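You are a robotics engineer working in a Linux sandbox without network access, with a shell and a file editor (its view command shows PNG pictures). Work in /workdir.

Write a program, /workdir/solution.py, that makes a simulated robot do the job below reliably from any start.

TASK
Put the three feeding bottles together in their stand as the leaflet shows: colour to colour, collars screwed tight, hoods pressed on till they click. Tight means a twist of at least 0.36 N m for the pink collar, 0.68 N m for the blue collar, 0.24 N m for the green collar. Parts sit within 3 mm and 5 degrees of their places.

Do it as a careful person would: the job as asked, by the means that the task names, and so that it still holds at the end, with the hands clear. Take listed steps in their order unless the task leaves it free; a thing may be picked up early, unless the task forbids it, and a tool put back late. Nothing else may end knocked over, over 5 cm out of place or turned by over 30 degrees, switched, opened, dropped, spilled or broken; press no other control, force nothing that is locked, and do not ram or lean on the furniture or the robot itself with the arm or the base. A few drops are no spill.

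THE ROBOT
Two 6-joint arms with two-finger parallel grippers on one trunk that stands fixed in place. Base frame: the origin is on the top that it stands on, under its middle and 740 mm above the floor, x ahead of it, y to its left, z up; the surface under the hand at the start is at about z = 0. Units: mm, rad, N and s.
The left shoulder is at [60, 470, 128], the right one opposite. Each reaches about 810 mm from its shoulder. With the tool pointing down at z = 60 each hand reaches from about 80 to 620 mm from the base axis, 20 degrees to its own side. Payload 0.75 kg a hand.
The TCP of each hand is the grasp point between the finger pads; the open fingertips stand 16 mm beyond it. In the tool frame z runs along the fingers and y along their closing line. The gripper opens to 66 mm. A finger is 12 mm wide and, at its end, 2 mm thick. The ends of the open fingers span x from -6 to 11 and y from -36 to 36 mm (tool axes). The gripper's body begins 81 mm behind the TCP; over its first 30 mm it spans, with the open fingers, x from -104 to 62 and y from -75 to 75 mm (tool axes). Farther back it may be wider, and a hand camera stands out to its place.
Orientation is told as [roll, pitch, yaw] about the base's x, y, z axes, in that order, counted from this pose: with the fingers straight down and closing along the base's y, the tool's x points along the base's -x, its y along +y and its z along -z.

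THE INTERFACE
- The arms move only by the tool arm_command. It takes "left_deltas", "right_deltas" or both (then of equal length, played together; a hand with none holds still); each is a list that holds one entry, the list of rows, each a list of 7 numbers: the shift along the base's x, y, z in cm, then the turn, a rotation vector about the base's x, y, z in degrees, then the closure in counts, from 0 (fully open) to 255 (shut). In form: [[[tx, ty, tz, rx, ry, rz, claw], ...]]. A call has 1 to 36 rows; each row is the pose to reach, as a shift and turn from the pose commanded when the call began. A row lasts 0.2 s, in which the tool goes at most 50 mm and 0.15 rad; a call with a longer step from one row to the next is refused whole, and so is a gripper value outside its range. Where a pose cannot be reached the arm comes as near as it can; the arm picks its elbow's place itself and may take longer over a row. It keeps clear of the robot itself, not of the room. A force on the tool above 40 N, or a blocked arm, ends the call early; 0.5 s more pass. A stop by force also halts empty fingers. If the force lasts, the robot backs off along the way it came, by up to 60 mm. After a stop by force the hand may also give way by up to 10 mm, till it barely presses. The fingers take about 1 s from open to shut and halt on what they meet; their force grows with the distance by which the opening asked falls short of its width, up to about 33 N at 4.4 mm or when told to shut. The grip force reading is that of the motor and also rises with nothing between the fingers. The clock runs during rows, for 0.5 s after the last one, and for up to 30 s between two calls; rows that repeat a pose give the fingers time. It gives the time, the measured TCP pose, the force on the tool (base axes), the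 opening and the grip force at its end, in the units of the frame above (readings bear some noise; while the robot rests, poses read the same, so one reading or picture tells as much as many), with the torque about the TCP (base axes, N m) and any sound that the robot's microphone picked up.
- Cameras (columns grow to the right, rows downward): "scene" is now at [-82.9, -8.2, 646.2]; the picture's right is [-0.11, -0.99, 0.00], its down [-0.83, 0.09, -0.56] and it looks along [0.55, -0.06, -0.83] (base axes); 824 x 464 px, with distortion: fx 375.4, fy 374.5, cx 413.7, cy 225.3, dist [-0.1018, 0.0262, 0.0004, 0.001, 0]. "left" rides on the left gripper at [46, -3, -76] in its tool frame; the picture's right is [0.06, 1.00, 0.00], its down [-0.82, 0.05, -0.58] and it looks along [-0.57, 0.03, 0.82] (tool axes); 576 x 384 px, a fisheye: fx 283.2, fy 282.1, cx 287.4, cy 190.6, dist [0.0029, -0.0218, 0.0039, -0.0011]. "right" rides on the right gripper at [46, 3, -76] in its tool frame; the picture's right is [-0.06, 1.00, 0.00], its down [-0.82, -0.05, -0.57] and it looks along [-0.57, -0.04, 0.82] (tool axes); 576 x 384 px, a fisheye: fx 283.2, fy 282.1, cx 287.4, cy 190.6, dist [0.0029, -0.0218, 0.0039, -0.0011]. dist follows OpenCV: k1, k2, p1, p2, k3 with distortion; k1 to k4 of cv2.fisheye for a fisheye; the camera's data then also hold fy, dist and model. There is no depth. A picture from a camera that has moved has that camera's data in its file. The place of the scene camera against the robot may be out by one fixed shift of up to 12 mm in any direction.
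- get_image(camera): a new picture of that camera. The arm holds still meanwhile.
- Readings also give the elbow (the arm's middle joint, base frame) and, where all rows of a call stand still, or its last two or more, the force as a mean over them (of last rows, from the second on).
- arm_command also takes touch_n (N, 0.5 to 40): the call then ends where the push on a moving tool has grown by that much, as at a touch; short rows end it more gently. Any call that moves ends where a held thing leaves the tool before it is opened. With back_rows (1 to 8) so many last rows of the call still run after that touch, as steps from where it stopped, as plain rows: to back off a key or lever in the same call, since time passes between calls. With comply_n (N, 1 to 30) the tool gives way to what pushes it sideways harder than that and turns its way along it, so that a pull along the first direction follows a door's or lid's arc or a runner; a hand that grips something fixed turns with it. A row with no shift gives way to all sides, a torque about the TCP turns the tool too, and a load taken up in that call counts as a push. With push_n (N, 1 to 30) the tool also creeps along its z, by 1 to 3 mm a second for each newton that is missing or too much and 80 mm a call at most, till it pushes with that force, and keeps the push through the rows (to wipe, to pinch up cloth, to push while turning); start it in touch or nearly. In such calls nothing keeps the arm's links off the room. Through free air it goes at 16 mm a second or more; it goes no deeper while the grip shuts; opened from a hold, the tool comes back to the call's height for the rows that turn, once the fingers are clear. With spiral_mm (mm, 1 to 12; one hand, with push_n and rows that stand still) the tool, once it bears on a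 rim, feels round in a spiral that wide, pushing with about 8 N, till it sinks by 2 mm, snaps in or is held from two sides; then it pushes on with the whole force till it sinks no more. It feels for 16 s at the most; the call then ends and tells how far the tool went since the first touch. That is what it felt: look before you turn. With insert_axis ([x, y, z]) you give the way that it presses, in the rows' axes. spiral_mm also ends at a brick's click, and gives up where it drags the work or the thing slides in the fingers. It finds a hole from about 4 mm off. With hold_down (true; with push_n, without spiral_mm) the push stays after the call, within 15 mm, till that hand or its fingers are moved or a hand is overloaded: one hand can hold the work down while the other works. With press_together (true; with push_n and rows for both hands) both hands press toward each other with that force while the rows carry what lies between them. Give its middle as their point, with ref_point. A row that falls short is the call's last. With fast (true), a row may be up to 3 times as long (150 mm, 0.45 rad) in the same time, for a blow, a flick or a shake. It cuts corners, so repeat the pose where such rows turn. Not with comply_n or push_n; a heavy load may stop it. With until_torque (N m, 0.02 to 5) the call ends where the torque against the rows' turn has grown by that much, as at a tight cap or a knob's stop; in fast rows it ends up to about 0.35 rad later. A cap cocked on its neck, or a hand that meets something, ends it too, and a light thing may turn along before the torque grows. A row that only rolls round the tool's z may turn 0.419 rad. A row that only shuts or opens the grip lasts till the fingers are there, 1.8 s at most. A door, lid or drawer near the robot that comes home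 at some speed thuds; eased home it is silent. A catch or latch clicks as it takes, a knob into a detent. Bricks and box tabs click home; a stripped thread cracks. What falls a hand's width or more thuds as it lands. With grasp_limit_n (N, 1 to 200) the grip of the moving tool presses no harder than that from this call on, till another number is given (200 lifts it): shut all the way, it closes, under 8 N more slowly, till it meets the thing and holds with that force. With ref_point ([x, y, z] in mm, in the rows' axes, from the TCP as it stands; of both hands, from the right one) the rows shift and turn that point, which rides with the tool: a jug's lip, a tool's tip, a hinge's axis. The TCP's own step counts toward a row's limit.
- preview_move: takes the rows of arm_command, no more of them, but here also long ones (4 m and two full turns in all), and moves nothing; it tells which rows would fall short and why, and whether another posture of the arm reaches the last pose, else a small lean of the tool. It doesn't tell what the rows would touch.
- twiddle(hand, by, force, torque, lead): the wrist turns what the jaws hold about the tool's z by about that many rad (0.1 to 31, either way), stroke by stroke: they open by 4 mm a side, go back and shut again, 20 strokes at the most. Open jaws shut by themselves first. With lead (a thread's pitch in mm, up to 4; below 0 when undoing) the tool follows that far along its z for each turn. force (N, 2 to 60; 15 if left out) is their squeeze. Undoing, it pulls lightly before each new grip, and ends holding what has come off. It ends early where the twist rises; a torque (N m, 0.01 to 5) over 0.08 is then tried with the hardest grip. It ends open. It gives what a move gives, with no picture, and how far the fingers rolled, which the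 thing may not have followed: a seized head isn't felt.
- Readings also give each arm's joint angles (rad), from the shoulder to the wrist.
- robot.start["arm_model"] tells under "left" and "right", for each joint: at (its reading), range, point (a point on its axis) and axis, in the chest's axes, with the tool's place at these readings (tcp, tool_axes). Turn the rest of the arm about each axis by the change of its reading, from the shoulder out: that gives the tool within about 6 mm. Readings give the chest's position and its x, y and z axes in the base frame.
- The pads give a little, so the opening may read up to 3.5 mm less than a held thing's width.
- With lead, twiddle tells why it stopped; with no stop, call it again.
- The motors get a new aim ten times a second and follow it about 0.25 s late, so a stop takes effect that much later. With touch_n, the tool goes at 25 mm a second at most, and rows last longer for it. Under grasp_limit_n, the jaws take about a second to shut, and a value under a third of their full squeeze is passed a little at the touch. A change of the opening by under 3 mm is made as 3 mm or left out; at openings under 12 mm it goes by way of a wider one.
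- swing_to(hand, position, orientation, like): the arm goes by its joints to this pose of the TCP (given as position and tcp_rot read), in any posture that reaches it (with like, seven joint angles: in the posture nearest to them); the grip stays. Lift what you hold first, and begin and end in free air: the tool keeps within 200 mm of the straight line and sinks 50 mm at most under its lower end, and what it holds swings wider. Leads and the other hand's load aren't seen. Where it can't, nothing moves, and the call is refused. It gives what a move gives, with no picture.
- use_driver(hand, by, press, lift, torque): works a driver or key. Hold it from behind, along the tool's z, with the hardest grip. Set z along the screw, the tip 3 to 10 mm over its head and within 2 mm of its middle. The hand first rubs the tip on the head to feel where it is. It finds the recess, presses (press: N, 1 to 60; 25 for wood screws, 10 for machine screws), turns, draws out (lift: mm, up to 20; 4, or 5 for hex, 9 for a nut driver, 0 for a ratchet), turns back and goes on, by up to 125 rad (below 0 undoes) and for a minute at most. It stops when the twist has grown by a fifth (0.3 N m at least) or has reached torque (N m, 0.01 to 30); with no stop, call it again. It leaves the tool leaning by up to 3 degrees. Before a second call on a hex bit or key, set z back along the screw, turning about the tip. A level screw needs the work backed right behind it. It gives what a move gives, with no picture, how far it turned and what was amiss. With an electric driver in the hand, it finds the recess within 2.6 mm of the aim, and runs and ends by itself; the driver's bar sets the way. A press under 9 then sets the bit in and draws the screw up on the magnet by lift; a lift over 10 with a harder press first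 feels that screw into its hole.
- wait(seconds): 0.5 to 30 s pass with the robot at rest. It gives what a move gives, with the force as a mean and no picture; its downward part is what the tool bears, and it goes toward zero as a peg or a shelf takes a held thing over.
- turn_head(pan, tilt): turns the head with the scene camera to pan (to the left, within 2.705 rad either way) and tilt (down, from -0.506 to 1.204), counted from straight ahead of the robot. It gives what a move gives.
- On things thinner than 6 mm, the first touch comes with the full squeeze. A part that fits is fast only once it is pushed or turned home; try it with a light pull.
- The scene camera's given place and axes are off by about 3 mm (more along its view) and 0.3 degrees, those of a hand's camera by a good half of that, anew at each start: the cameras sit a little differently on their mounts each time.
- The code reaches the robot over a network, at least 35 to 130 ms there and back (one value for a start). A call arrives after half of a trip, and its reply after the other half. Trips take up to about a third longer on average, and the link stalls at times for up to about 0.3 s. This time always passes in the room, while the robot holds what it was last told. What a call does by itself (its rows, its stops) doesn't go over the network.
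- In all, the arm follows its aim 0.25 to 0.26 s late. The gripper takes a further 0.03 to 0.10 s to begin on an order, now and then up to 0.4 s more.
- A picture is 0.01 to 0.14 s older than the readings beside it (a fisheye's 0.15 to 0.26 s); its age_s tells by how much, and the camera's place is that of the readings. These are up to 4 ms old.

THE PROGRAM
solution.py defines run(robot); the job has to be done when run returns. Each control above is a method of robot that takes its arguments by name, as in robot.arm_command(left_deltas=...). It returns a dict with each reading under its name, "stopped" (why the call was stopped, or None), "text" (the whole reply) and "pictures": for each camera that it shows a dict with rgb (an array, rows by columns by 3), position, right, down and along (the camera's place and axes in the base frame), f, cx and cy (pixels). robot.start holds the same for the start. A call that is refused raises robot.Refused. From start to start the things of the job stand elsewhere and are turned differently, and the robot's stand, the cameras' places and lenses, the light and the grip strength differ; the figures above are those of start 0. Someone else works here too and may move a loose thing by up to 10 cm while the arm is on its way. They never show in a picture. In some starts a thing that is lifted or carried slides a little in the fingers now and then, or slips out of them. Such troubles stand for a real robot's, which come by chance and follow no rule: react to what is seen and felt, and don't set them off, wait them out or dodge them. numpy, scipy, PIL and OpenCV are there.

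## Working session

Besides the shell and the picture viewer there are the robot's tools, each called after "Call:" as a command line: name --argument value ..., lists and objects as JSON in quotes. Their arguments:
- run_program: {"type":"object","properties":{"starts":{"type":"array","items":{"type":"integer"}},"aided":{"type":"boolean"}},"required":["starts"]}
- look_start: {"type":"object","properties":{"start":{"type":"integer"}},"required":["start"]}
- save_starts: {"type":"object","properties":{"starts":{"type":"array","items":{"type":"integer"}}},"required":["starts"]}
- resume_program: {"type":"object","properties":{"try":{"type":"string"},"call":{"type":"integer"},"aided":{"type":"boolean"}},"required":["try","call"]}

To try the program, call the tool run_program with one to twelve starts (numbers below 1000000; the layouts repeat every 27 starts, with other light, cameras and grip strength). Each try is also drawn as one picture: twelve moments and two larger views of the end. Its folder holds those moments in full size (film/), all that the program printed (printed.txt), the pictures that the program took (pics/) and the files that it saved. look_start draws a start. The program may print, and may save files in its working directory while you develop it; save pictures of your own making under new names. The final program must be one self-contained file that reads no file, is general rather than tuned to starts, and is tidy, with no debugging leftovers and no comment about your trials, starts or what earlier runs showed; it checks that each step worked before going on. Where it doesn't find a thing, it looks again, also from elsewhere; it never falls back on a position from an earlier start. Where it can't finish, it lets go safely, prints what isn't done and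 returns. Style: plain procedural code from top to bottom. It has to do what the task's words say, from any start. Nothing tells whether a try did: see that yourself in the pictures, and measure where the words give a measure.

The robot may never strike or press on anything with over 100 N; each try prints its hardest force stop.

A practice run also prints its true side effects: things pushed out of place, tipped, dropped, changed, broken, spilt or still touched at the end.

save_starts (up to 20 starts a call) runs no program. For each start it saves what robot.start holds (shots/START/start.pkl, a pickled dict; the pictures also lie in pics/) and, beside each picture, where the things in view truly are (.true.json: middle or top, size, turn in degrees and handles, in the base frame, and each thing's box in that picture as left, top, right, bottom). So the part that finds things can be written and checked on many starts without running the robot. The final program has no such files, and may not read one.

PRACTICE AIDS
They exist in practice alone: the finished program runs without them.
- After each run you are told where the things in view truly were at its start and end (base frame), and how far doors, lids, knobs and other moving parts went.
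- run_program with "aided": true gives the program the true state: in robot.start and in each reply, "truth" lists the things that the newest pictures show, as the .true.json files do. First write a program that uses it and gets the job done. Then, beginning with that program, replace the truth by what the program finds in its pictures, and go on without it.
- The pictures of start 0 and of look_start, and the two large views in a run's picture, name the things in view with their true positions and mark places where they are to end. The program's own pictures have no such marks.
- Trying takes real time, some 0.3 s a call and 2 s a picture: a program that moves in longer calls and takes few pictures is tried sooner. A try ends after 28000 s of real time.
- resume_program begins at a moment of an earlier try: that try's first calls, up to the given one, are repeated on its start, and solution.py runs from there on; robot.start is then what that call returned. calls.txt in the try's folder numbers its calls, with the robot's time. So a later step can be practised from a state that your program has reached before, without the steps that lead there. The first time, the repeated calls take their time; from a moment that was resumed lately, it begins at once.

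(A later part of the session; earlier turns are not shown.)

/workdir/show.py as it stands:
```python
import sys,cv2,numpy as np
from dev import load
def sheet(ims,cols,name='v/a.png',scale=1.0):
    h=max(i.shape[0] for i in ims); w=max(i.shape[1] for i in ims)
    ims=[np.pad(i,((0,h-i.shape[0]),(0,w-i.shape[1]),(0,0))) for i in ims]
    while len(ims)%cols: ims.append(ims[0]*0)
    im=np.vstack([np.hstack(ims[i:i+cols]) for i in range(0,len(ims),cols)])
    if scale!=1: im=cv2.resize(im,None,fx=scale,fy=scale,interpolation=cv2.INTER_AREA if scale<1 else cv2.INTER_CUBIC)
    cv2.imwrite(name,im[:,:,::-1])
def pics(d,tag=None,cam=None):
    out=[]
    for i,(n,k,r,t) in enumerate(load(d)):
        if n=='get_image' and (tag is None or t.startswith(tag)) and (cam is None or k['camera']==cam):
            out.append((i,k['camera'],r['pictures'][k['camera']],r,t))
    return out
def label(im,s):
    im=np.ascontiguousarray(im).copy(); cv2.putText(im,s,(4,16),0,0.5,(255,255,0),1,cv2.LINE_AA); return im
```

```bash
cd /workdir; cat src/p4_find.py
```

```text
# ---------------------------------------------------------------- finding things

TABLE = np.array([[230, -660], [720, 660]])     # where things are looked for
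GRID = np.stack(np.meshgrid(np.arange(-30, 720, 3.0), np.arange(-660, 660, 3.0), indexing="ij"), -1)


def top_view(view, height):
    """The picture laid out on GRID at a height."""
    return sample(view["rgb"], project(view, np.dstack([GRID, np.full(GRID.shape[:2], height)])))


def find_rectangle(image, typical, half, seen_to):
    """Centre and axes of a bright rectangle in a top view, from its typical pixels and its edge up to some x."""
    slopes = np.array(np.gradient(cv2.GaussianBlur(image, (0, 0), 1)))
    slopes /= np.linalg.norm(slopes, axis=0) + 0.015
    filling = cv2.blur(typical.astype(np.float32), tuple(int(h / 1.5) for h in half[::-1]), borderType=cv2.BORDER_CONSTANT)
    size = int(np.hypot(*half) / 3) + 4
    spots = np.stack(np.meshgrid(*[3.0 * np.arange(-size, size + 1)] * 2, indexing="ij"), -1)
    found = []
    for yaw in np.radians(np.arange(-18, 18.1, 1.2)):
        local = spots @ about(2, yaw)[:2, :2]
        filled = np.clip(0.5 - np.max(np.abs(local) - half, -1) / 6, 0, 1).astype(np.float32)
        merit = sum(cv2.filter2D(a, -1, b * (local[..., 0] < seen_to)) for a, b in zip(slopes, np.gradient(filled)))
        merit *= filling ** 3
        found.append((merit.max(), yaw, np.unravel_index(merit.argmax(), merit.shape)))
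    _, yaw, spot = max(found)
    return np.append(GRID[spot], 0), about(2, yaw)


def on_mat(point):
    """How far inside the mat's edge a point lies."""
    centre, axes, half = ROOM["mat"]
    return np.min(half[:2] - np.abs((point - centre) @ axes)[..., :2], -1)


def floor_at(point):
    return MAT_TOP if on_mat(point) > 0 else 0.0


def find_room(view):
    """Finds the mat, the leaflet on its dark base and the cloth in the scene picture."""
    rgb = top_view(view, MAT_TOP) + 15
    blueness = np.log(rgb[..., 2] / rgb[..., 0])
    half = np.array([150.0, 350.0, MAT_TOP])
    ROOM["mat"] = (*find_rectangle(blueness, blueness > np.percentile(blueness, 76), half[:2], 200), half)
    grey = top_view(view, 2).mean(2) + 15
    dark = (grey < 0.55 * np.median(grey)) & (np.abs(GRID[..., 1]) < 350)
    centre, axes = find_rectangle(-np.log(grey), dark, np.array([96.0, 210.0]), 70)
    ROOM["leaflet"] = (centre + axes @ [18.5, 0, 133], axes @ about(1, np.radians(-30)), np.array([4, 212, 155]))
    ROOM["easel"] = (centre + axes @ [-40, 0, 110], axes, np.array([56, 212, 110]))
    orange = colour_share(view, top_view(view, 45), "orange") > 0.5
    count, labels, stats, _ = cv2.connectedComponentsWithStats(cv2.morphologyEx(
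        orange.astype(np.uint8), cv2.MORPH_OPEN, np.ones((5, 5), np.uint8)))
    spots = [GRID[labels == i].mean(0) for i in range(1, count) if stats[i, 4] > 1000]
    ROOM["cloth"] = [[*spot, h / 2, 0, 0, 1, r, h / 2] for spot in spots for r, h in ((105, 30), (85, 75), (62, 112))]


def balance_white(views):
    """Sets each camera's gains so that the mat has the same colour in all of them."""
    centre, axes, half = ROOM["mat"]
    points = centre + (np.stack(combinations(np.linspace(-1, 1, 12), np.linspace(-1, 1, 24), [1.2]), 1) * half * 0.8) @ axes.T
    for camera in {view["camera"] for view in views}:
        values = []
        for view in (v for v in views if v["camera"] == camera):
            pixels = project(view, points)
            values.append(sample(view["rgb"], pixels)[np.all(np.abs(pixels - view["centre"]) < view["centre"], 1)])
        values = np.concatenate(values)
        values = values[(values.min(1) > 60) & (values.max(1) < 245)]
        if len(values) > 30:
            GAINS[camera] = (np.array([0.9, 1, 1.1]) / np.median(values / values[:, 1:2], 0)).astype(np.float32)


def missing():
    """Kind and colour of all that isn't known at present."""
    wanted = [(kind, colour) for kind in ("ring", "bottle", "collar", "hood") for colour in COLOURS]
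    wanted += [("teat", "latex")] * 3
    for thing in THINGS:
        wanted.remove((thing["kind"], thing["colour"]))
    return wanted


def blank_sheet(mask, view, centre, axes, half):
    """Clears the pixels that show a flat sheet, which spans the y and z of its axes."""
    steps = np.linspace(-1, 1, 9)
    pixels = project(view, centre + (np.column_stack(combinations([0], steps, steps)) * half) @ axes.T).reshape(9, 9, 2)
    for i, j in product(range(8), range(8)):
        cell = pixels[i:i + 2, j:j + 2].reshape(4, 2)
        if np.ptp(cell, axis=0).max() < 250:
            cv2.fillConvexPoly(mask, cv2.convexHull(cell.astype(np.int32)), 0)


def loose_blobs(view, colour):
    """Size (mm2) and centre pixel of each patch of a colour over the table that no known thing explains."""
    mask = ((colour_share(view, view["rgb"], colour) > 0.65) & view["free"]).astype(np.uint8)
    blank_sheet(mask, view, *ROOM["leaflet"])
    if colour == "latex":
        blank_sheet(mask, view, np.array([TABLE[1, 0] + 130, 0, 0]), about(1, np.pi / 2), np.array([0, 900, 150]))
    for thing in THINGS:
        if thing["colour"] == colour and (middle_of(thing) - view["place"]) @ view["axes"][:, 2] > 0:
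            hull = cv2.convexHull(np.round(project(view, hull_points(thing))).astype(np.int32))
            cv2.fillConvexPoly(mask, hull, 0)
            cv2.polylines(mask, [hull], True, 0, 6)
    _, _, stats, pixels = cv2.connectedComponentsWithStats(mask)
    blobs = []
    for area, pixel in zip(stats[1:, 4], pixels[1:]):
        point = point_at(view, pixel, 45) if area > 25 else None
        if point is not None and np.all((point[:2] > TABLE[0] - 40) & (point[:2] < TABLE[1] + 70)):
            size = area * (np.linalg.norm(point - view["place"]) / view["focal"][0]) ** 2
            if 200 < size < 12000:
                blobs.append((size, pixel))
    return blobs


def postures(kind, fallen):
    """The axes with which a thing may stand or lie."""
    rise = {"bottle": 0.0, "teat": -0.2, "collar": 0.0, "hood": 0.0}.get(kind)
    if kind == "ring" or not (fallen or kind == "bottle"):
        return [UP]
    return [UP] + [-UP] * fallen + [unit(np.array([np.cos(a), np.sin(a), rise])) for a in np.arange(12) * np.pi / 6]


def views_of(thing, views, count=6):
    """The pictures that show a thing best."""
    merit = [seen_outline(v, thing)["share"] / np.linalg.norm(middle_of(thing) - v["place"]) for v in views]
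    return [views[i] for i in np.argsort(merit)[::-1][:count] if merit[i] > 0]


def free_body(thing):
    return [thing], [8, 8, 3, 1, 1, 1] if thing["kind"] == "ring" else [8, 8, 4, 10, 10, 10], LEVEL


def clashes(thing):
    """Whether a supposed thing would be where a known one is, or off the table."""
    middle = middle_of(thing)
    rest = thing["foot"][2] + lowest_point(thing["kind"], thing["axis"]) - (10 if thing["kind"] == "ring" else 0)
    return (np.any(middle[:2] < TABLE[0]) or np.any(middle[:2] > TABLE[1]) or not -9 < rest < 24
            or any(np.linalg.norm(middle - middle_of(t)) < 28 for t in THINGS if t is not thing))


def explain_blob(view, pixel, colour, views, fallen):
    """The missing thing, in the pose, that fits a patch of colour best; with its support."""
    guesses = []
    for kind in sorted({kind for kind, c in missing() if c == colour}):
        for axis in postures(kind, fallen):
            foot_height = (PLATE_TOP if kind == "ring" else 6) - lowest_point(kind, axis)
            point = point_at(view, pixel, foot_height + axis[2] * colour_height(kind))
            if point is not None:
                guess = {"kind": kind, "colour": colour, "axis": axis, "foot": point - axis * colour_height(kind), "ring": None}
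                guesses.append((slide_to_colours(view, [guess], 24), guess))
    best = 0.0, None
    for merit, guess in sorted(guesses, key=lambda g: -g[0])[:8 if fallen else 5]:
        near = views_of(guess, views, 5) if merit > 0.15 else []
        if not near:
            continue
        adjust([free_body(guess)], near, (7, 4, 3, 2))
        rivals = [guess]
        if guess["kind"] == "bottle" and lean_of(guess["axis"]) > 45:
            rivals.append(dict(guess, foot=guess["foot"] + guess["axis"] * sum(BAND), axis=-guess["axis"]))
        for rival in rivals:
            score, seen = support([rival], near)
            score *= min(1, 0.55 + seen)
            if score > best[0] and not clashes(rival):
                best = score, rival
    return best


def search(views, fallen=False):
    """Adds to THINGS whatever of the missing things these pictures show."""
    for colour in COLOURS + ("latex",):
        tried = []
        for enough in (0.72, 0.6, 0.5):
            for view in views:
                fresh = True
                while fresh and any(c == colour for _, c in missing()):
                    fresh = False
                    for _, pixel in sorted(loose_blobs(view, colour), key=lambda b: -b[0]):
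                        known = [t for t in tried if t[0] is view and np.linalg.norm(t[1] - pixel) < 3]
                        score, thing = known[0][2] if known else explain_blob(view, pixel, colour, views, fallen)
                        tried.append((view, pixel, (score, thing)))
                        if score > enough and (thing["kind"], colour) in missing() and not clashes(thing):
                            THINGS.append(thing)
                            fresh = True
                            break


def rest_body(thing):
    """A thing as a body for fitting; one that stands flat is put straight and kept so."""
    flat = lean_of(thing["axis"]) < 4 and abs(on_mat(thing["foot"])) > 6
    if thing["kind"] == "ring" or (flat and abs(thing["foot"][2] - floor_at(thing["foot"])) < 6):
        height = PLATE_TOP if thing["kind"] == "ring" else floor_at(thing["foot"])
        thing["foot"] = np.append(middle_of(thing)[:2], height)
        thing["axis"] = UP
        return [thing], [8, 8, 0.4, 0.4, 0.4, 0.4], LEVEL
    return [thing], [8, 8, 3, 6, 6, 6], LEVEL


def aim_cameras(views):
    """A first estimate of the arms' errors, from where the hands' pictures show the things' colours."""
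    for reach in (45, 14):
        rows, misses = [], []
        for view, thing in product(views, THINGS):
            point = thing["foot"] + thing["axis"] * colour_height(thing["kind"])
            if view["fisheye"] and np.linalg.norm(point - view["place"]) < 520 and seen_outline(view, thing)["share"] > 0.6:
                shift, merit = best_shift(view, [thing], reach)
                if merit > 0.3:
                    push = (project(view, point + 0.1 * np.eye(3)) - project(view, point)).T / 0.1
                    rows.append(np.hstack([push, np.cross(point, push)]) @ camera_slopes(view))
                    misses.append(shift)
        if rows:
            correct_cameras(robust_step(np.vstack(rows), np.concatenate(misses), 1 / 60, reach / 5, ERROR_SPREAD, ERRORS), views)


def calibrate(views):
    """Finds all things, and with them the errors of the arms and cameras; views[0] is the scene's."""
    GAINS.update({camera: np.ones(3, np.float32) for camera in ERRORS_OF})
    find_room(views[0])
    balance_white(views)
    search(views[:1])
    aim_cameras(views)
    adjust([free_body(t) for t in THINGS], views, (7, 5, 3), calibrate=True)
    THINGS[:] = [t for t in THINGS if support([t], views_of(t, views))[0] > 0.6]
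    search(views)
    adjust([free_body(t) for t in THINGS], views, (3, 2), calibrate=True)
    find_room(views[0])
    adjust([rest_body(t) for t in THINGS], views, (3, 2, 2), calibrate=True)
```

```bash
cd /workdir; cat study.py; cat dev.py; cat smoke.py
```

```text
import sys,time; exec(open('/workdir/src/p1_geom.py').read())
import json
def truth(s):
    seen={}
    for c in ['scene','left','right']:
        for t in json.load(open(f'shots/{s}/pics/000_{c}.true.json'))['things']: seen.setdefault((t['name'],tuple(t.get('centre',[0]))),t)
    return list(seen.values())
def cyl(p,r,z0,z1): return [p[0],p[1],(z0+z1)/2,0,0,1,r,(z1-z0)/2]
def stack(p): return [cyl(p,32,8,40),cyl(p,27,18,126),cyl(p,27.5,130,159),cyl(p,14.6,140,164),cyl(p,6,140,183)]
def leaflet(c,yaw):
    A=about(2,np.radians(yaw-90)); B=A@about(1,np.radians(-30))
    return [(np.array([c[0],c[1],0])+A@[18.5,0,133],B,np.array([3,210,154]))]
def gap(h,q,op,own,oth,boxes):
    C,r=arm_balls(h,q,op)
    g=(cylinder_distances(C,oth).min(-1)-r); g=np.minimum(g,C[...,2]-8-r)
    for b in boxes: g=np.minimum(g,box_distances(C,b)-r)
    g[...,ON_FINGERS:]=np.minimum(g[...,ON_FINGERS:],cylinder_distances(C[...,ON_FINGERS:,:],own).min(-1)-r[ON_FINGERS:])
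    return g.min(-1)
def study(c,yaw,boxes,k,M=3):
    d=np.array([np.cos(np.radians(yaw)),np.sin(np.radians(yaw)),0]); P=[np.array([c[0],c[1],0])+85*i*d for i in(-1,0,1)]
    own=np.array(stack(P[k])); oth=np.array(sum([stack(P[i]) for i in range(3) if i!=k],[])); best=(0,)
    for g in HANDS:
        s=OTHER[g]
        A=np.arange(-180,180,5.); T=np.arange(5,81,5.)
        t,a=combinations(T,A); R=tool_axes(a,t); q=inverse(ARM[s],P[k]+[0,0,141]-R@[3,0,8],R)
        ok=joint_room(q)>0; ok[ok]=gap(s,q[ok],63,own,oth,boxes)>M
        if not ok.any(): continue
        SC,sr=arm_balls(s,q[ok],63)
        ah,th,zh,sp=combinations(np.arange(-180,180,6.),[50,60,70,80,88],[60,72,85,100],[0,np.pi]); R=tool_axes(ah,th)@about(2,sp)
        qh=inverse(ARM[g],P[k]+zh[:,None]*UP-R@[3,0,6],R); i=np.flatnonzero(joint_room(qh)>0)
        if not len(i): continue
        gg=gap(g,qh[i],62,own,oth,boxes); i,gg=i[gg>M],gg[gg>M]
        for j in np.random.permutation(len(i))[:40]:
            o=ok.copy(); o[ok]=ball_gaps(SC,sr,*arm_balls(g,qh[i[j]],54))>12; o=o.reshape(len(T),-1)
            run=np.zeros(len(T)); 
            for m in range(len(A)):
                run=(run+1)*o[:,m]
                if (run.max()-1)*5>best[0]: best=(int((run.max()-1)*5),'s'+s[0],int(T[run.argmax()]),'hold',int(ah[i[j]]),int(th[i[j]]),int(zh[i[j]]),int(sp[i[j]]>0),int(gg[j]))
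    return best
if __name__=='__main__':
  for s in range(27):
    T=truth(s); st=[t for t in T if t['name']=='bottle stand'][0]; lf=[t for t in T if t['name']=='bottle leaflet'][0]
    print(s,[int(v) for v in st['centre'][:2]],int(st['yaw']),*[' '.join(map(str,study(st['centre'],st['yaw'],leaflet(lf['centre'],lf['yaw']),k))).ljust(36) for k in range(3)],sep='|')
import numpy as np, pickle, atexit
from kin import *
np.set_printoptions(precision=3,suppress=True,linewidth=200)
class Rec:
    def __init__(s, robot):
        s.r=robot; s.start=robot.start; s.Refused=robot.Refused; s.n=0; s.f=open('log.pkl','wb'); s.last=robot.start; s.tag=''
        pickle.dump(('start',{},robot.start,''),s.f)
    def __getattr__(s,name):
        def f(**k):
            s.n+=1
            r=getattr(s.r,name)(**k)
            pickle.dump((name,k,r,s.tag),s.f); s.f.flush()
            if 'left_position' in r: s.last=r
            return r
        return f
def load(d):
    out=[]
    with open(d+'/log.pkl','rb') as f:
        while True:
            try: out.append(pickle.load(f))
            except EOFError: return out
CMD={}; CLAW={'left':0,'right':0}
def init(robot):
    r=Rec(robot)
    for h in SIDE: CMD[h]=pose(r.start,h)
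    return r
def rows_to(hand, path, claw):
    p0,R0=CMD[hand]
    return [[float(v) for v in list((p-p0)/10)+list(Rot.from_matrix(R@R0.T).as_rotvec(degrees=True))]+[claw] for p,R in path]
def send(r,hand,path,claw=None,**k):
    if claw is not None: CLAW[hand]=claw
    fine=[]; p0,R0=CMD[hand]
    for p,R in path:
        rv=Rot.from_matrix(R@R0.T).as_rotvec(); n=int(max(np.linalg.norm(p-p0)/45,np.linalg.norm(rv)/0.14))+1
        fine+=[(p0+(p-p0)*i/n,Rot.from_rotvec(rv*i/n).as_matrix()@R0) for i in range(1,n+1)]; p0,R0=p,R
    path=fine
    for i in range(0,len(path),36):
        part=path[i:i+36]
        rd=r.arm_command(**{hand+'_deltas':[rows_to(hand,part,CLAW[hand])]},**k)
        CMD[hand]=part[-1]
        extra=[l for l in rd['text'].split('\n') if not l.startswith(('left_','right_','chest','head','clock')) and 'joints allow' not in l]
        if extra or rd['stopped']: print('   !',r.n,rd['stopped'],extra)
        if rd['stopped']:
            CMD[hand]=pose(rd,hand); break
    return rd
def line(r,hand,p,R=None,step=25,hold=0,**k):
    p0,R0=CMD[hand]; p=np.array(p,float)
    if R is None: R=R0
    rv=Rot.from_matrix(R@R0.T).as_rotvec()
    n=int(max(np.linalg.norm(p-p0)/step,np.linalg.norm(rv)/0.13))+1
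    path=[(p0+(p-p0)*i/n,Rot.from_rotvec(rv*i/n).as_matrix()@R0) for i in range(1,n+1)]
    return send(r,hand,path+[path[-1]]*hold,**k)
def jmove(r,hand,p,R,hold=0,**k):
    q0=ik(hand,*CMD[hand]); q1=ik(hand,np.array(p,float),R)
    if q1 is None: print('unreachable',hand,p); return None
    n=2
    while True:
        path=[fk(hand,q0+(q1-q0)*i/n)[:2] for i in range(n+1)]
        if all(np.linalg.norm(a[0]-b[0])<35 and Rot.from_matrix(a[1]@b[1].T).magnitude()<0.14 for a,b in zip(path,path[1:])): break
        n+=1
    return send(r,hand,path[1:]+[path[-1]]*hold,**k)
def azim(hand,p):
    d=np.array(p)-shoulder(hand); return np.arctan2(d[1],d[0])
def mintilt(hand,p,spin=0):
    for t in np.radians(np.arange(0,95,2)):
        q=ik(hand,np.array(p,float),tool(azim(hand,p),t,spin))
        if q is not None and q[2]>0.45 and q[4]<2.0: return t
def report(r,hand,tag=''):
    p,R=pose(r.last,hand)
    print(r.n,tag,hand,'p',p,'err',p-CMD[hand][0],'roterr',Rot.from_matrix(R@CMD[hand][1].T).as_rotvec(degrees=True).round(1),'F',r.last[hand+'_force'],'T',r.last[hand+'_ft_torque'],'w',r.last[hand+'_width'],r.last[hand+'_grip_force'])
def snap(r,cam,tag=''):
    r.tag=tag; x=r.get_image(camera=cam); r.tag=''; return x
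import sys,os,pickle,numpy as np,importlib.util
from scipy.spatial.transform import Rotation
G={}; exec(open('/workdir/src/p1_geom.py').read(),G)
class Fake:
    class Refused(Exception): pass
    def __init__(s):
        s.start=pickle.load(open('/workdir/shots/12/start.pkl','rb')); s.t=0
        s.P={h:(np.array(s.start[h+'_position'],float),G['FINGERS_DOWN']) for h in G['HANDS']}
    def rd(s):
        r=dict(s.start); r['stopped']=None; r['heard']=None; r['clock']=s.t; r['truth']=[]
        for h,(p,R) in s.P.items():
            q=G['inverse'](G['AS_READ'][h],p,R); r[h+'_position']=list(p); r[h+'_tcp_rot']=list(Rotation.from_matrix(R@G['FINGERS_DOWN']).as_euler('xyz')); r[h+'_joint angles']=list(np.insert(q,2,0))
        return r
    def swing_to(s,hand,position,orientation): s.P[hand]=(np.array(position),G['FINGERS_DOWN']); return s.rd()
    def turn_head(s,**k): return s.rd()
    def get_image(s,camera): return s.rd()
    def arm_command(s,**k):
        for h in G['HANDS']:
            if h+'_deltas' in k:
                a=np.array(k[h+'_deltas'][0]); assert len(a)<=36; p,R=s.P[h]; s.P[h]=(p+10*a[-1,:3],Rotation.from_rotvec(a[-1,3:6],degrees=True).as_matrix()@R)
        s.t+=0.2*len(a)+0.6; return s.rd()
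os.makedirs('/tmp/x_start12',exist_ok=True); os.chdir('/tmp/x_start12')
sp=importlib.util.spec_from_file_location('sol','/workdir/solution.py'); m=importlib.util.module_from_spec(sp); sp.loader.exec_module(m)
f=Fake(); m.run(f); sys.stdout=sys.__stdout__; print(open('out.txt').read()[-1500:],f.t)
```

```bash
cd /workdir; cat lib.py; cat tv.py; cat t6.py; cat layouts.txt | head -80
```

```text
import glob,sys,time,json,pickle,os
sys.path.insert(0,'/workdir')
def fresh(upto='9'):
    G={}
    for f in sorted(glob.glob('/workdir/src/p[0-9]*.py')):
        if os.path.basename(f)[1]<=upto: exec(compile(open(f).read(),f,'exec'),G)
    class M: pass
    m=M(); m.__dict__=G; return m
import numpy as np,cv2
from dev import load
from show import sheet,label
def start_truth(s):
    seen={}
    for c in ['scene','left','right']:
        for t in json.load(open(f'/workdir/shots/{s%27}/pics/000_{c}.true.json'))['things']: seen.setdefault((t['name'],tuple(t.get('centre',[0]))),t)
    return list(seen.values())
class One:
    def __init__(s,r): s.r=r
    def get_image(s,camera): return s.r
def log_views(m,L,lo=0,hi=10**9):
    V=[]; st=L[0][2]; m.READING.update(st)
    if not m.MOUNT:
      for h in m.HANDS:
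        p,R=m.read_pose(h); cp,cR=m.told_pose(st['pictures'][h]); m.MOUNT[h]=((cp-p)@R,R.T@cR)
    for i,(n,k,r,t) in enumerate(L):
        if 'left_position' in r: m.READING.update(r)
        if n=='get_image' and lo<=i<=hi: v=m.take_view(One(r),k['camera']); v['i']=i; v['truth']=r.get('truth'); v['tag']=t; V.append(v)
    return V
def draw(m,v,things=None,scale=1):
    im=cv2.resize(v['rgb'],None,fx=scale,fy=scale,interpolation=cv2.INTER_CUBIC)
    for th in (things if things is not None else m.THINGS):
        l=m.seen_outline(v,th)
        for x,c in zip(l['pixels'],l['coloured']): cv2.circle(im,tuple(np.round(((x+.5)*scale-.5)*16).astype(int)),8,(255,255,0) if c else (255,0,0),-1,cv2.LINE_AA,4)
    return im
def truth_points(T):
    out=[]
    for t in T:
        if 'size' not in t: continue
        n=t['name']; c=np.array(t['centre'],float)
        if n=='bottle stand':
            d=np.array([np.cos(np.radians(t['yaw'])),np.sin(np.radians(t['yaw'])),0])
            out+=[(col+' ring',c+85*k*d+[0,0,5],0) for k,col in((-1,'pink'),(0,'blue'),(1,'green'))]
        elif n.split()[-1] in('teat','collar','hood','bottle'): out.append((n.replace('feeding ',''),c,t['tilt']))
    return out
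def compare(m,T,things=None):
    rows=[]
    for n,c,tilt in truth_points(T):
        cand=[t for t in (things or m.THINGS) if m.name_of(t)==n]
        if not cand: rows.append((n,None,None)); continue
        t=min(cand,key=lambda t:np.linalg.norm(m.middle_of(t)-c)); rows.append((n,m.middle_of(t)-c,m.lean_of(t['axis'])-tilt))
    return rows
def restore(s,upto='9',hi=41):
    m=fresh(upto); E,T,R,G,M=pickle.load(open(f'/tmp/cal{s}.pkl','rb')); m.correct_cameras(E,[]); m.THINGS[:]=T; m.ROOM.update(R); m.GAINS.update(G); m.MOUNT.update(M); return m
def crop(m,v,th,size=200,reach=2):
    c=m.project(v,m.middle_of(th)); r=v['focal'][0]*(22+m.HEIGHT[th['kind']]*0.5)/np.linalg.norm(m.middle_of(th)-v['place'])*1.25; k=size/2/r
    A=np.array([[k,0,size/2-k*c[0]],[0,k,size/2-k*c[1]]]); im=cv2.warpAffine(v['rgb'],A,(size,size),flags=cv2.INTER_CUBIC)
    l=m.seen_outline(v,th)
    if len(l['pixels']):
        off,cl=m.find_edges(v,th,l,reach); ok=(cl>0)&(np.abs(off)<0.7+0.7*l['scale'])
        for x,o,q in zip(l['pixels'],ok,cl): cv2.circle(im,tuple(np.round((A@[*x,1])*16).astype(int)),14,(255,255,0) if o else (255,0,0) if q>0 else (0,255,255),-1,cv2.LINE_AA,4)
    return label(im,'%s%d %.2f'%(v['camera'][0],v['i'],m.support([th],[v])[0]))
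def aligned(R,T):
    P=np.array([c for (n,c,_),r in zip(truth_points(T),R) if r[1] is not None]); E=np.array([r[1] for r in R if r[1] is not None]); ok=np.linalg.norm(E-np.median(E,0),axis=1)<10
    w=np.sum(((P-P[ok].mean(0))[:,0]*(E-E[ok].mean(0))[:,1]-(P-P[ok].mean(0))[:,1]*(E-E[ok].mean(0))[:,0])[ok])/np.sum((P-P[ok].mean(0))[ok,:2]**2)
    f=lambda c:E[ok].mean(0)*[1,1,0]+np.cross([0,0,w],c-P[ok].mean(0))
    return f,np.degrees(w)
from lib import *
for s in [int(a) for a in sys.argv[1:]] or [0,2,4,5,9,12,13,14,15,19,23,26]:
    m=fresh('4'); L=load(f'runs/018_start{s}'); t0=time.process_time(); V=log_views(m,L,0,41); t1=time.process_time()
    m.calibrate(V); t2=time.process_time(); T=start_truth(s); R=compare(m,T)
    f,w=aligned(R,T); R=[(n,None if e is None else e-f(c),a) for (n,e,a),(_,c,_) in zip(R,truth_points(T))]; E=np.array([r[1] for r in R if r[1] is not None]); med=0*E[0]
    lf=[t for t in T if t['name']=='bottle leaflet'][0]; mt=[t for t in T if t['name']=='bottle mat'][0]; sh=[t for t in T if 'shirt' in t['name']]
    print(s,'t %.1f %.1f'%(t1-t0,t2-t1),'missing',m.missing(),'off',f(np.array([450,0,0]))[:2].round(0),round(w,1),'sd',np.sqrt((E**2).mean(0)).round(1),'leaf',(m.ROOM['easel'][0]-m.ROOM['easel'][1]@[-40,0,110]-lf['centre'])[:2].round(0),round(np.degrees(np.arcsin(m.ROOM['easel'][1][1,0]))+90-lf['yaw']),'mat',(m.ROOM['mat'][0]-mt['centre'])[:2].round(0),'cloth',[(np.array(c[:2])-sh[0]['centre'][:2]).round(0) for c in m.ROOM['cloth'][::3]] if sh else '')
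    print('    ',[(n,(e-med).round(1).tolist(),round(a)) for n,e,a in R if e is not None and (np.linalg.norm(e-med)>1.5 or abs(a)>3)],'support',sorted((round(float(m.support([t],m.views_of(t,V))[0]),2),m.name_of(t)) for t in m.THINGS)[:3])
    pickle.dump((m.ERRORS,m.THINGS,m.ROOM,m.GAINS,m.MOUNT),open(f'/tmp/cal{s}.pkl','wb'))
exec(open('/workdir/src/p1_geom.py').read()); exec(open('/workdir/src/p2_motion.py').read())
from study import leaflet
np.set_printoptions(precision=2,suppress=True,linewidth=200)
SURVEY=[(290,-470,235,0,-5),(400,-430,225,-45,0),(480,-340,215,5,10),(400,-330,200,-20,28),(320,-290,235,35,-5),(520,-290,215,110,8),(470,-215,235,140,-6),(420,-190,215,55,0),(370,-220,200,80,30)]
ORDER={'right':[0,1,2,3,4,5,6,7,8],'left':[0,4,8,7,6,5,3,2,1]}
def pose(h,i):
    x,y,z,a,t=SURVEY[i]; s=1 if h=='right' else -1
    return inverse(ARM[h],np.array([x,y*s,z]),tool_axes(a*s,t))
if __name__=='__main__':
  for i in range(9): print(i,pose('right',i),joint_room(pose('right',i)).round(2))
  Q={h:inverse(ARM[h],np.array([316,160*(1 if h=='left' else -1),260]),FINGERS_DOWN) for h in HANDS}
  boxes=[leaflet([x,y],yaw)[0] for x,y,yaw in [(211,-150,95),(211,-150,84),(211,100,98),(211,100,85)]]
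  for k in range(9):
    P={h:paced(h,[Q[h],pose(h,ORDER[h][k])]) for h in HANDS}; n=max(map(len,P.values())); B={}
    for h in HANDS: Q[h]=P[h][-1]; B[h]=arm_balls(h,resample(P[h],np.arange(n)),66)
    print(k,n,'arms',int(min(ball_gaps(B['left'][0][i],B['left'][1],B['right'][0][i],B['right'][1]) for i in range(n))),'low',[int((B[h][0][:,:31,2]-B[h][1][:31]).min()) for h in HANDS],'leaflet',[int(min((box_distances(B[h][0],b)-B[h][1]).min() for b in boxes)) for h in HANDS],[round(joint_room(P[h]).min(),2) for h in HANDS])
--- start 0
  blue collar              [629, 285, 20] yaw 0.0 tilt 0 [56.0, 56.0, 23.0]
  blue feeding bottle      [378, -466, 27] yaw 174.0 tilt 90 [54.0, 54.0, 125.0]
  blue hood                [492, 346, 29] yaw 138.0 tilt 12 [54.0, 54.0, 48.0]
  bottle leaflet           [198, -30, 133] yaw 93.0 tilt 0 [420.0, 193.0, 265.0]
  bottle mat               [502, -20, 4] yaw 90.0 tilt 0 [700.0, 300.0, 8.0]
  bottle stand             [467, -20, 24] yaw 90.0 tilt 0 [260.0, 90.0, 32.0]
  green collar             [359, -78, 20] yaw 104.0 tilt 0 [56.0, 56.0, 23.0]
  green feeding bottle     [442, -228, 71] yaw -77.0 tilt 0 [54.0, 54.0, 125.0]
  green hood               [373, 184, 32] yaw 49.0 tilt 0 [54.0, 54.0, 48.0]
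  latex teat               [522, -268, 31] yaw 8.0 tilt 0 [41.0, 41.0, 46.0]
  latex teat               [665, -15, 27] yaw 117.0 tilt 27 [41.0, 41.0, 46.0]
  latex teat               [666, -169, 27] yaw -10.0 tilt 23 [41.0, 41.0, 46.0]
  orange t-shirt           [313, 508, 32] yaw None tilt None None
  pink collar              [461, 182, 20] yaw -168.0 tilt 0 [56.0, 56.0, 23.0]
  pink feeding bottle      [398, 300, 71] yaw 147.0 tilt 0 [54.0, 54.0, 125.0]
  pink hood                [613, -355, 32] yaw 48.0 tilt 0 [54.0, 54.0, 48.0]
--- start 1
  blue collar              [590, 234, 20] yaw -14.0 tilt 0 [56.0, 56.0, 23.0]
  blue feeding bottle      [407, -334, 71] yaw 141.0 tilt 0 [54.0, 54.0, 125.0]
  blue hood                [499, 294, 32] yaw 37.0 tilt 0 [54.0, 54.0, 48.0]
  bottle leaflet           [195, -86, 133] yaw 95.0 tilt 0 [420.0, 193.0, 265.0]
  bottle mat               [510, -25, 4] yaw 91.0 tilt 0 [700.0, 300.0, 8.0]
  bottle stand             [475, -26, 24] yaw 91.0 tilt 0 [260.0, 90.0, 32.0]
  green collar             [659, -62, 20] yaw -101.0 tilt 0 [56.0, 56.0, 23.0]
  green feeding bottle     [457, -214, 71] yaw -133.0 tilt 0 [54.0, 54.0, 125.0]
  green hood               [434, 154, 32] yaw -75.0 tilt 0 [54.0, 54.0, 48.0]
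  latex teat               [388, -49, 31] yaw -163.0 tilt 0 [41.0, 41.0, 46.0]
  latex teat               [614, -263, 31] yaw 91.0 tilt 0 [41.0, 41.0, 46.0]
  latex teat               [621, -200, 31] yaw -45.0 tilt 0 [41.0, 41.0, 46.0]
  pink collar              [623, 65, 20] yaw -42.0 tilt 0 [56.0, 56.0, 23.0]
  pink feeding bottle      [414, 263, 71] yaw 91.0 tilt 0 [54.0, 54.0, 125.0]
  pink hood                [565, -389, 30] yaw -21.0 tilt 12 [54.0, 54.0, 48.0]
--- start 2
  blue collar              [623, 316, 20] yaw 52.0 tilt 0 
  blue feeding bottle      [519, -469, 27] yaw -1.0 tilt 90 
  blue hood                [509, 297, 32] yaw 128.0 tilt 0 
  bottle leaflet           [201, 72, 133] yaw 92.0 tilt 0 
  bottle mat               [502, -20, 4] yaw 90.0 tilt 0 
  bottle stand             [467, -20, 24] yaw 90.0 tilt 0 
  green collar             [559, -208, 20] yaw -82.0 tilt 0 
  green feeding bottle     [468, -196, 71] yaw -4.0 tilt 0 
  green hood               [452, 198, 32] yaw 97.0 tilt 0 
  latex teat               [339, -292, 27] yaw -146.0 tilt 29 
  latex teat               [356, 87, 31] yaw 85.0 tilt 0 
  latex teat               [666, -71, 27] yaw 53.0 tilt 24 
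  orange t-shirt           [313, 508, 32] yaw None tilt None None
  pink collar              [365, -5, 20] yaw 76.0 tilt 0 
  pink feeding bottle      [410, 426, 27] yaw -7.0 tilt 90 
  pink hood                [515, -286, 32] yaw 93.0 tilt 0 
--- start 3
  blue collar              [640, 237, 20] yaw -160.0 tilt 0 
  blue feeding bottle      [424, -463, 27] yaw 2.0 tilt 90 
  blue hood                [482, 313, 32] yaw 88.0 tilt 0 
  bottle leaflet           [196, -7, 133] yaw 90.0 tilt 0 
  bottle mat               [502, -20, 4] yaw 90.0 tilt 0 
  bottle stand             [467, -20, 24] yaw 90.0 tilt 0 
  green collar             [526, -239, 20] yaw -94.0 tilt 0 
  green feeding bottle     [392, -240, 71] yaw -97.0 tilt 0 
  green hood               [358, 21, 32] yaw -27.0 tilt 0 
  latex teat               [374, 96, 31] yaw 11.0 tilt 0 
  latex teat               [602, -260, 31] yaw 90.0 tilt 0 
  latex teat               [638, 101, 31] yaw 106.0 tilt 0 
  pink collar              [378, 169, 20] yaw 156.0 tilt 0 
  pink feeding bottle      [412, 270, 71] yaw 90.0 tilt 0 
  pink hood                [539, -392, 29] yaw -53.0 tilt 10 
--- start 4
  blue collar              [659, 175, 18] yaw -71.0 tilt 14 
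  blue feeding bottle      [377, -463, 71] yaw -136.0 tilt 0 
  blue hood                [543, 228, 32] yaw -2.0 tilt 0 
  bottle leaflet           [194, -102, 133] yaw 92.0 tilt 0 
  bottle mat               [502, -120, 4] yaw 90.0 tilt 0 
  bottle stand             [467, -120, 24] yaw 90.0 tilt 0 
  green collar             [359, -222, 20] yaw 66.0 tilt 0 
  green feeding bottle     [618, -111, 71] yaw 127.0 tilt 0 
  green hood               [367, -43, 32] yaw 100.0 tilt 0 
  latex teat               [571, -233, 31] yaw -63.0 tilt 0 
  latex teat               [602, -360, 31] yaw 90.0 tilt 0 
  latex teat               [670, -190, 26] yaw -66.0 tilt 18 
  orange t-shirt           [313, 408, 32] yaw None tilt None None
```

```bash
cd /workdir; cat exp.py | head -150; ls runs; cat show.py
```

```text
from dev import *
d=np.radians; Z=np.array([0,0,1.])
CAL={}; DIR={h:np.zeros(6) for h in SIDE}
KQ=np.array([43,265,227,10.5,37,10.4])
def setup(robot,s):
    r=init(robot); C=pickle.load(open('/workdir/calib.pkl','rb'))
    for h in SIDE: CAL[h]=C[s,h][0]
    return r
def tfk(h,q):
    X=CAL[h]; p,R,_,_=fk(h,q+d(X[0])); B=Rot.from_rotvec(X[2,3:],degrees=True).as_matrix()
    return B@(p-shoulder(h))+shoulder(h)+X[2,:3],B@R
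def tik(h,p,R):
    X=CAL[h]; B=Rot.from_rotvec(X[2,3:],degrees=True).as_matrix()
    q=ik(h,B.T@(p-shoulder(h)-X[2,:3])+shoulder(h),B.T@R)
    return None if q is None else q-d(X[0])
def qnow(r,h): return ik(h,*pose(r.last,h))
def now(r,h): return tfk(h,qnow(r,h))
def lead(h,q,s):
    p,R,e,w=fk(h,q); reach=np.linalg.norm(((w+p)/2-shoulder(h))[:2])
    b=-(reach-100)/520*0.022
    return np.array([0,b,-0.012,0,-0.002,0])+s*np.array([.0045,-0.65*b,.006,.004,.004,.005])
def follow(r,h,poses,hold=1,force=None,**k):
    q0=qnow(r,h); path=[]; s=DIR[h]
    for p,R in poses:
        q=tik(h,p,R); dq=q-q0; s=np.where(np.abs(dq)>0.0007,np.sign(dq),s); q0=q
        ex=0 if force is None else jac(h,q).T@force/KQ
        path.append(fk(h,q+lead(h,q,s)+ex)[:2])
    DIR[h]=s
    return send(r,h,path+[path[-1]]*hold,**k)
def straight(r,h,p,R=None,step=20,**k):
    p0,R0=now(r,h); p=np.array(p,float); R=R0 if R is None else R
    rv=Rot.from_matrix(R@R0.T).as_rotvec(); n=int(max(np.linalg.norm(p-p0)/step,np.linalg.norm(rv)/0.1))+1
    return follow(r,h,[(p0+(p-p0)*i/n,Rot.from_rotvec(rv*i/n).as_matrix()@R0) for i in range(1,n+1)],**k)
def swing(r,h,p,R,**k):
    q0=qnow(r,h); q1=tik(h,np.array(p,float),R); n=int(max(np.linalg.norm(p-now(r,h)[0])/22,np.abs(q1-q0).sum()/0.11))+1
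    return follow(r,h,[tfk(h,q0+(q1-q0)*i/n) for i in range(1,n+1)],**k)
def settle(r,h,p,R,tol=0.7,n=6):
    qd=tik(h,np.array(p,float),R); log=[]
    for i in range(n+1):
        q=qnow(r,h); e=p-now(r,h)[0]; log.append(round(float(np.linalg.norm(e)),1))
        if np.linalg.norm(e)<tol or i==n: break
        dq=qd-q; dq=np.where(np.abs(dq)>np.array([.0006,.0006,.001,.004,.002,.006]),dq,0)
        s=np.where(dq!=0,np.sign(dq),DIR[h]); qc=ik(h,*CMD[h])+0.8*dq+0.7*(lead(h,q,s)-lead(h,q,DIR[h])); DIR[h]=s
        send(r,h,[fk(h,qc)[:2]]*2)
    print('   settle',log)
def grip(r,h,c,**k): return send(r,h,[CMD[h]]*2,claw=c,**k)
GP=np.array([3,0,8.])
def tcp(point,R): return np.array(point,float)-R@GP
def state(r,h,tag=''):
    p,R=now(r,h); print(r.n,tag,h,'gp',(p+R@GP).round(1),'F',r.last[h+'_force'],'T',r.last[h+'_ft_torque'],'w',r.last[h+'_width'],r.last[h+'_grip_force'])
def truth(r,*names,cam='scene'):
    x=snap(r,cam)
    print('   truth',[(t['name'],t['centre'],t['yaw'],t['tilt']) for t in x['truth'] if any(n in t['name'] for n in names)])
def pick(r,h,point,R,claw0=0,**k):
    p=tcp(point,R); up=p+[0,0,230-p[2]]-R[:,2]*[40,40,0]
    swing(r,h,up,R,claw=claw0); straight(r,h,p-R[:,2]*45,R); straight(r,h,p,R,step=10); settle(r,h,p,R); snap(r,h,'pre')
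    grip(r,h,255,**k); state(r,h,'gripped'); straight(r,h,p+[0,0,30],R,step=10); straight(r,h,up,R); state(r,h,'lifted'); snap(r,h,'held')
def quiet():
    sys.stdout=open('out.txt','w',buffering=1)
def resume(robot,s,f):
    r=setup(robot,s); c,di,cl,n=pickle.load(open('/workdir/'+f,'rb')); CMD.update(c); DIR.update(di); CLAW.update(cl); r.n=n; return r
def keep(r,f): pickle.dump((CMD,DIR,CLAW,r.n),open('/workdir/'+f,'wb'))
import sys
003_start0
004_start12
005_start21
006_start12
006_start20
006_start39
007_start12
008_start20
009_start12
010_start12
011_start12
012_start12
013_start12
014_start12
015_start12
016_start12
017_start0
017_start12
017_start13
017_start14
017_start15
017_start19
017_start2
017_start23
017_start26
017_start4
017_start5
017_start9
018_start0
018_start12
018_start13
018_start14
018_start15
018_start19
018_start2
018_start23
018_start26
018_start4
018_start5
018_start9
import sys,cv2,numpy as np
from dev import load
def sheet(ims,cols,name='v/a.png',scale=1.0):
    h=max(i.shape[0] for i in ims); w=max(i.shape[1] for i in ims)
    ims=[np.pad(i,((0,h-i.shape[0]),(0,w-i.shape[1]),(0,0))) for i in ims]
    while len(ims)%cols: ims.append(ims[0]*0)
    im=np.vstack([np.hstack(ims[i:i+cols]) for i in range(0,len(ims),cols)])
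    if scale!=1: im=cv2.resize(im,None,fx=scale,fy=scale,interpolation=cv2.INTER_AREA if scale<1 else cv2.INTER_CUBIC)
    cv2.imwrite(name,im[:,:,::-1])
def pics(d,tag=None,cam=None):
    out=[]
    for i,(n,k,r,t) in enumerate(load(d)):
        if n=='get_image' and (tag is None or t.startswith(tag)) and (cam is None or k['camera']==cam):
            out.append((i,k['camera'],r['pictures'][k['camera']],r,t))
    return out
def label(im,s):
    im=np.ascontiguousarray(im).copy(); cv2.putText(im,s,(4,16),0,0.5,(255,255,0),1,cv2.LINE_AA); return im
```

View /workdir/start0/pics/000_scene.png

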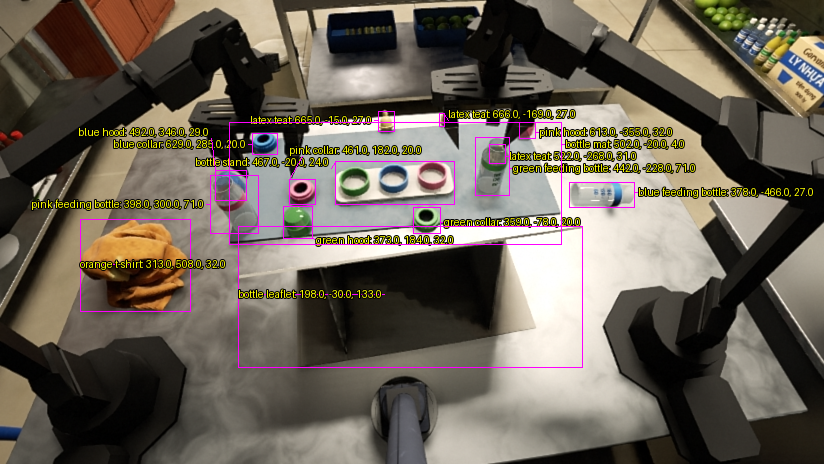

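```bash
cd /workdir; ls -t t*.py | head -20; ls runs/016_start12; cat runs/016_start12/out.txt | cut -c1-220 | head -60; cat solution.py | tail -45
```

```text
t13.py
t12.py
t11.py
t10.py
tv.py
t9.py
t8.py
t7.py
t6.py
t5.py
t4.py
t3.py
t2.py
t1.py
calls.txt
film
film.png
log.pkl
out.txt
pics
printed.txt
solution.py
189 tight az 13.9 z 139.3 Fz 2.2 Tz 0.85 -0.67 rel 42.0 bot 7.0 1 1 60.0 teat [37.0]
191 press 8 az 13.0 z 139.2 Fz 7.1 Tz 0.33 -0.24 rel 41.0 bot 7.0 1 1 60.0 teat [37.0]
193 press 15 az 12.7 z 138.9 Fz 12.4 Tz 0.03 -0.21 rel 40.0 bot 7.0 1 1 60.0 teat [37.0]
195 press 22 az 12.9 z 138.5 Fz 20.4 Tz -0.05 0.0 rel 40.0 bot 7.0 1 1 60.0 teat [37.0]
197 turn 4 az 5.1 z 138.7 Fz 18.6 Tz 0.16 -0.13 rel 32.0 bot 8.0 1 1 60.0 teat [37.0]
199 turn -3 az -2.9 z 138.3 Fz 19.8 Tz 0.17 -0.12 rel 23.0 bot 8.0 1 1 60.0 teat [37.0]
201 turn -11 az -10.8 z 138.0 Fz 19.3 Tz 0.4 -0.29 rel 16.0 bot 8.0 0 0 60.0 teat [37.0]
203 turn -19 az -18.7 z 137.5 Fz 20.1 Tz 0.84 -0.71 rel 10.0 bot 7.0 0 0 60.0 teat [37.0]
205 unpressed az -20.0 z 137.8 Fz 2.5 Tz -0.25 0.35 rel 9.0 bot 7.0 0 0 60.0 teat [37.0]
207 free -23 az -21.1 z 138.3 Fz 0.5 Tz 1.33 -1.18 rel 9.0 bot 6.0 2 2 61.0 teat [37.0]
209 free -27 az -25.0 z 138.5 Fz 0.6 Tz 1.26 -1.19 rel 10.0 bot 5.0 2 2 61.0 teat [37.0]
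211 free -23 az -24.2 z 138.0 Fz 2.4 Tz -0.5 0.35 rel 10.0 bot 6.0 0 0 60.0 teat [37.0]
213 free -19 az -21.0 z 138.0 Fz 2.6 Tz -1.18 1.05 rel 10.0 bot 7.0 1 1 60.0 teat [37.0]
215 free -15 az -17.4 z 138.0 Fz 2.3 Tz -1.03 0.92 rel 10.0 bot 7.0 1 1 60.0 teat [37.0]
217 free -11 az -13.0 z 138.2 Fz 1.4 Tz -1.0 0.86 rel 11.0 bot 7.0 1 1 60.0 teat [37.0]
219 free -7 az -9.4 z 138.5 Fz 0.7 Tz -1.4 1.28 rel 10.0 bot 9.0 1 1 60.0 teat [37.0]
import sys,os,pickle; sys.path.insert(0,'/workdir')
from t6 import *
from dev import Rec
def run(robot):
    sys.stdout=open('out.txt','w',buffering=1)
    r=Rec(robot); wake(r); READING.update(r.turn_head(pan=0.0,tilt=0.9))
    def note(tag):
        pickle.dump(('note',dict(cmd=dict(COMMAND),sl=dict(SLIDING)),{},tag),r.f)
    for k in range(9):
        s=drive(r,{h:with_lead(h,paced(h,[joints_now(h),pose(h,ORDER[h][k])])) for h in HANDS},rest=2); note('survey')
        print(k,s,[(pose_now(h)[0]-forward(ARM[h],pose(h,ORDER[h][k]))[0]).round(1) for h in HANDS])
        if k in(0,1): r.get_image(camera='scene')
        for h in HANDS: r.get_image(camera=h)
    G=np.array([3,0,8.])
    for h,p,a,t in [('right',[520,-90,200],60,35),('right',[400,-150,190],45,15)]:
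        R=tool_axes(a,t); p=np.array(p,float); TRIM[h]=np.zeros(6)
        drive(r,{h:with_lead(h,paced(h,[joints_now(h),inverse(ARM[h],p+[0,0,40]-R@G,R)]))}); note('hover')
        glide(r,h,p-R@G,R); note('down'); e=lambda p:(p-pose_now(h)[0]-pose_now(h)[1]@G).round(1)
        print('glide',e(p),[settle(r,h,G,p,within=0.4,tries=1).round(1) for i in range(3)],end=' ')
        glide(r,h,p-R@G-12*UP,R,step=8); print('then',e(p-12*UP))
    if os.getcwd().endswith('start12'):
        C=pickle.load(open('/workdir/calib.pkl','rb')); h='right'; TRIM[h]=np.zeros(6)
        X=C[12,h][0]; ARM[h]=arm_model(h,np.concatenate([np.radians(X[0]),X[2,:3],np.radians(X[2,3:]),np.zeros(6)]))
        def tr(tag): print(tag,READING[h+'_width'],READING[h+'_force'],READING[h+'_ft_torque'],[(t['centre'],t['yaw'],t['tilt']) for t in r.get_image(camera=h)['truth'] if t['name']=='bottle stand'])
        R=tool_axes(90,15); p=np.array([437,-20,35.]); CLAW[h]=claw_for(22)
        drive(r,{h:with_lead(h,paced(h,[joints_now(h),inverse(ARM[h],p+[0,0,150]-R@G,R)]))})
        glide(r,h,p-R@G,R); print(settle(r,h,G,p)); tr('pre'); set_grip(r,h,255); tr('grip')
        glide(r,h,p-R@G+65*UP,R); tr('lift')
        R=tool_axes(5,15); p=np.array([460,-45,35.])+30*R[:,1]
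        glide(r,h,p-R@G+65*UP,R,step=30); tr('turned'); glide(r,h,p-R@G,R); tr('down'); set_grip(r,h,claw_for(22)); glide(r,h,p-R@G+80*UP,R); tr('left')
```

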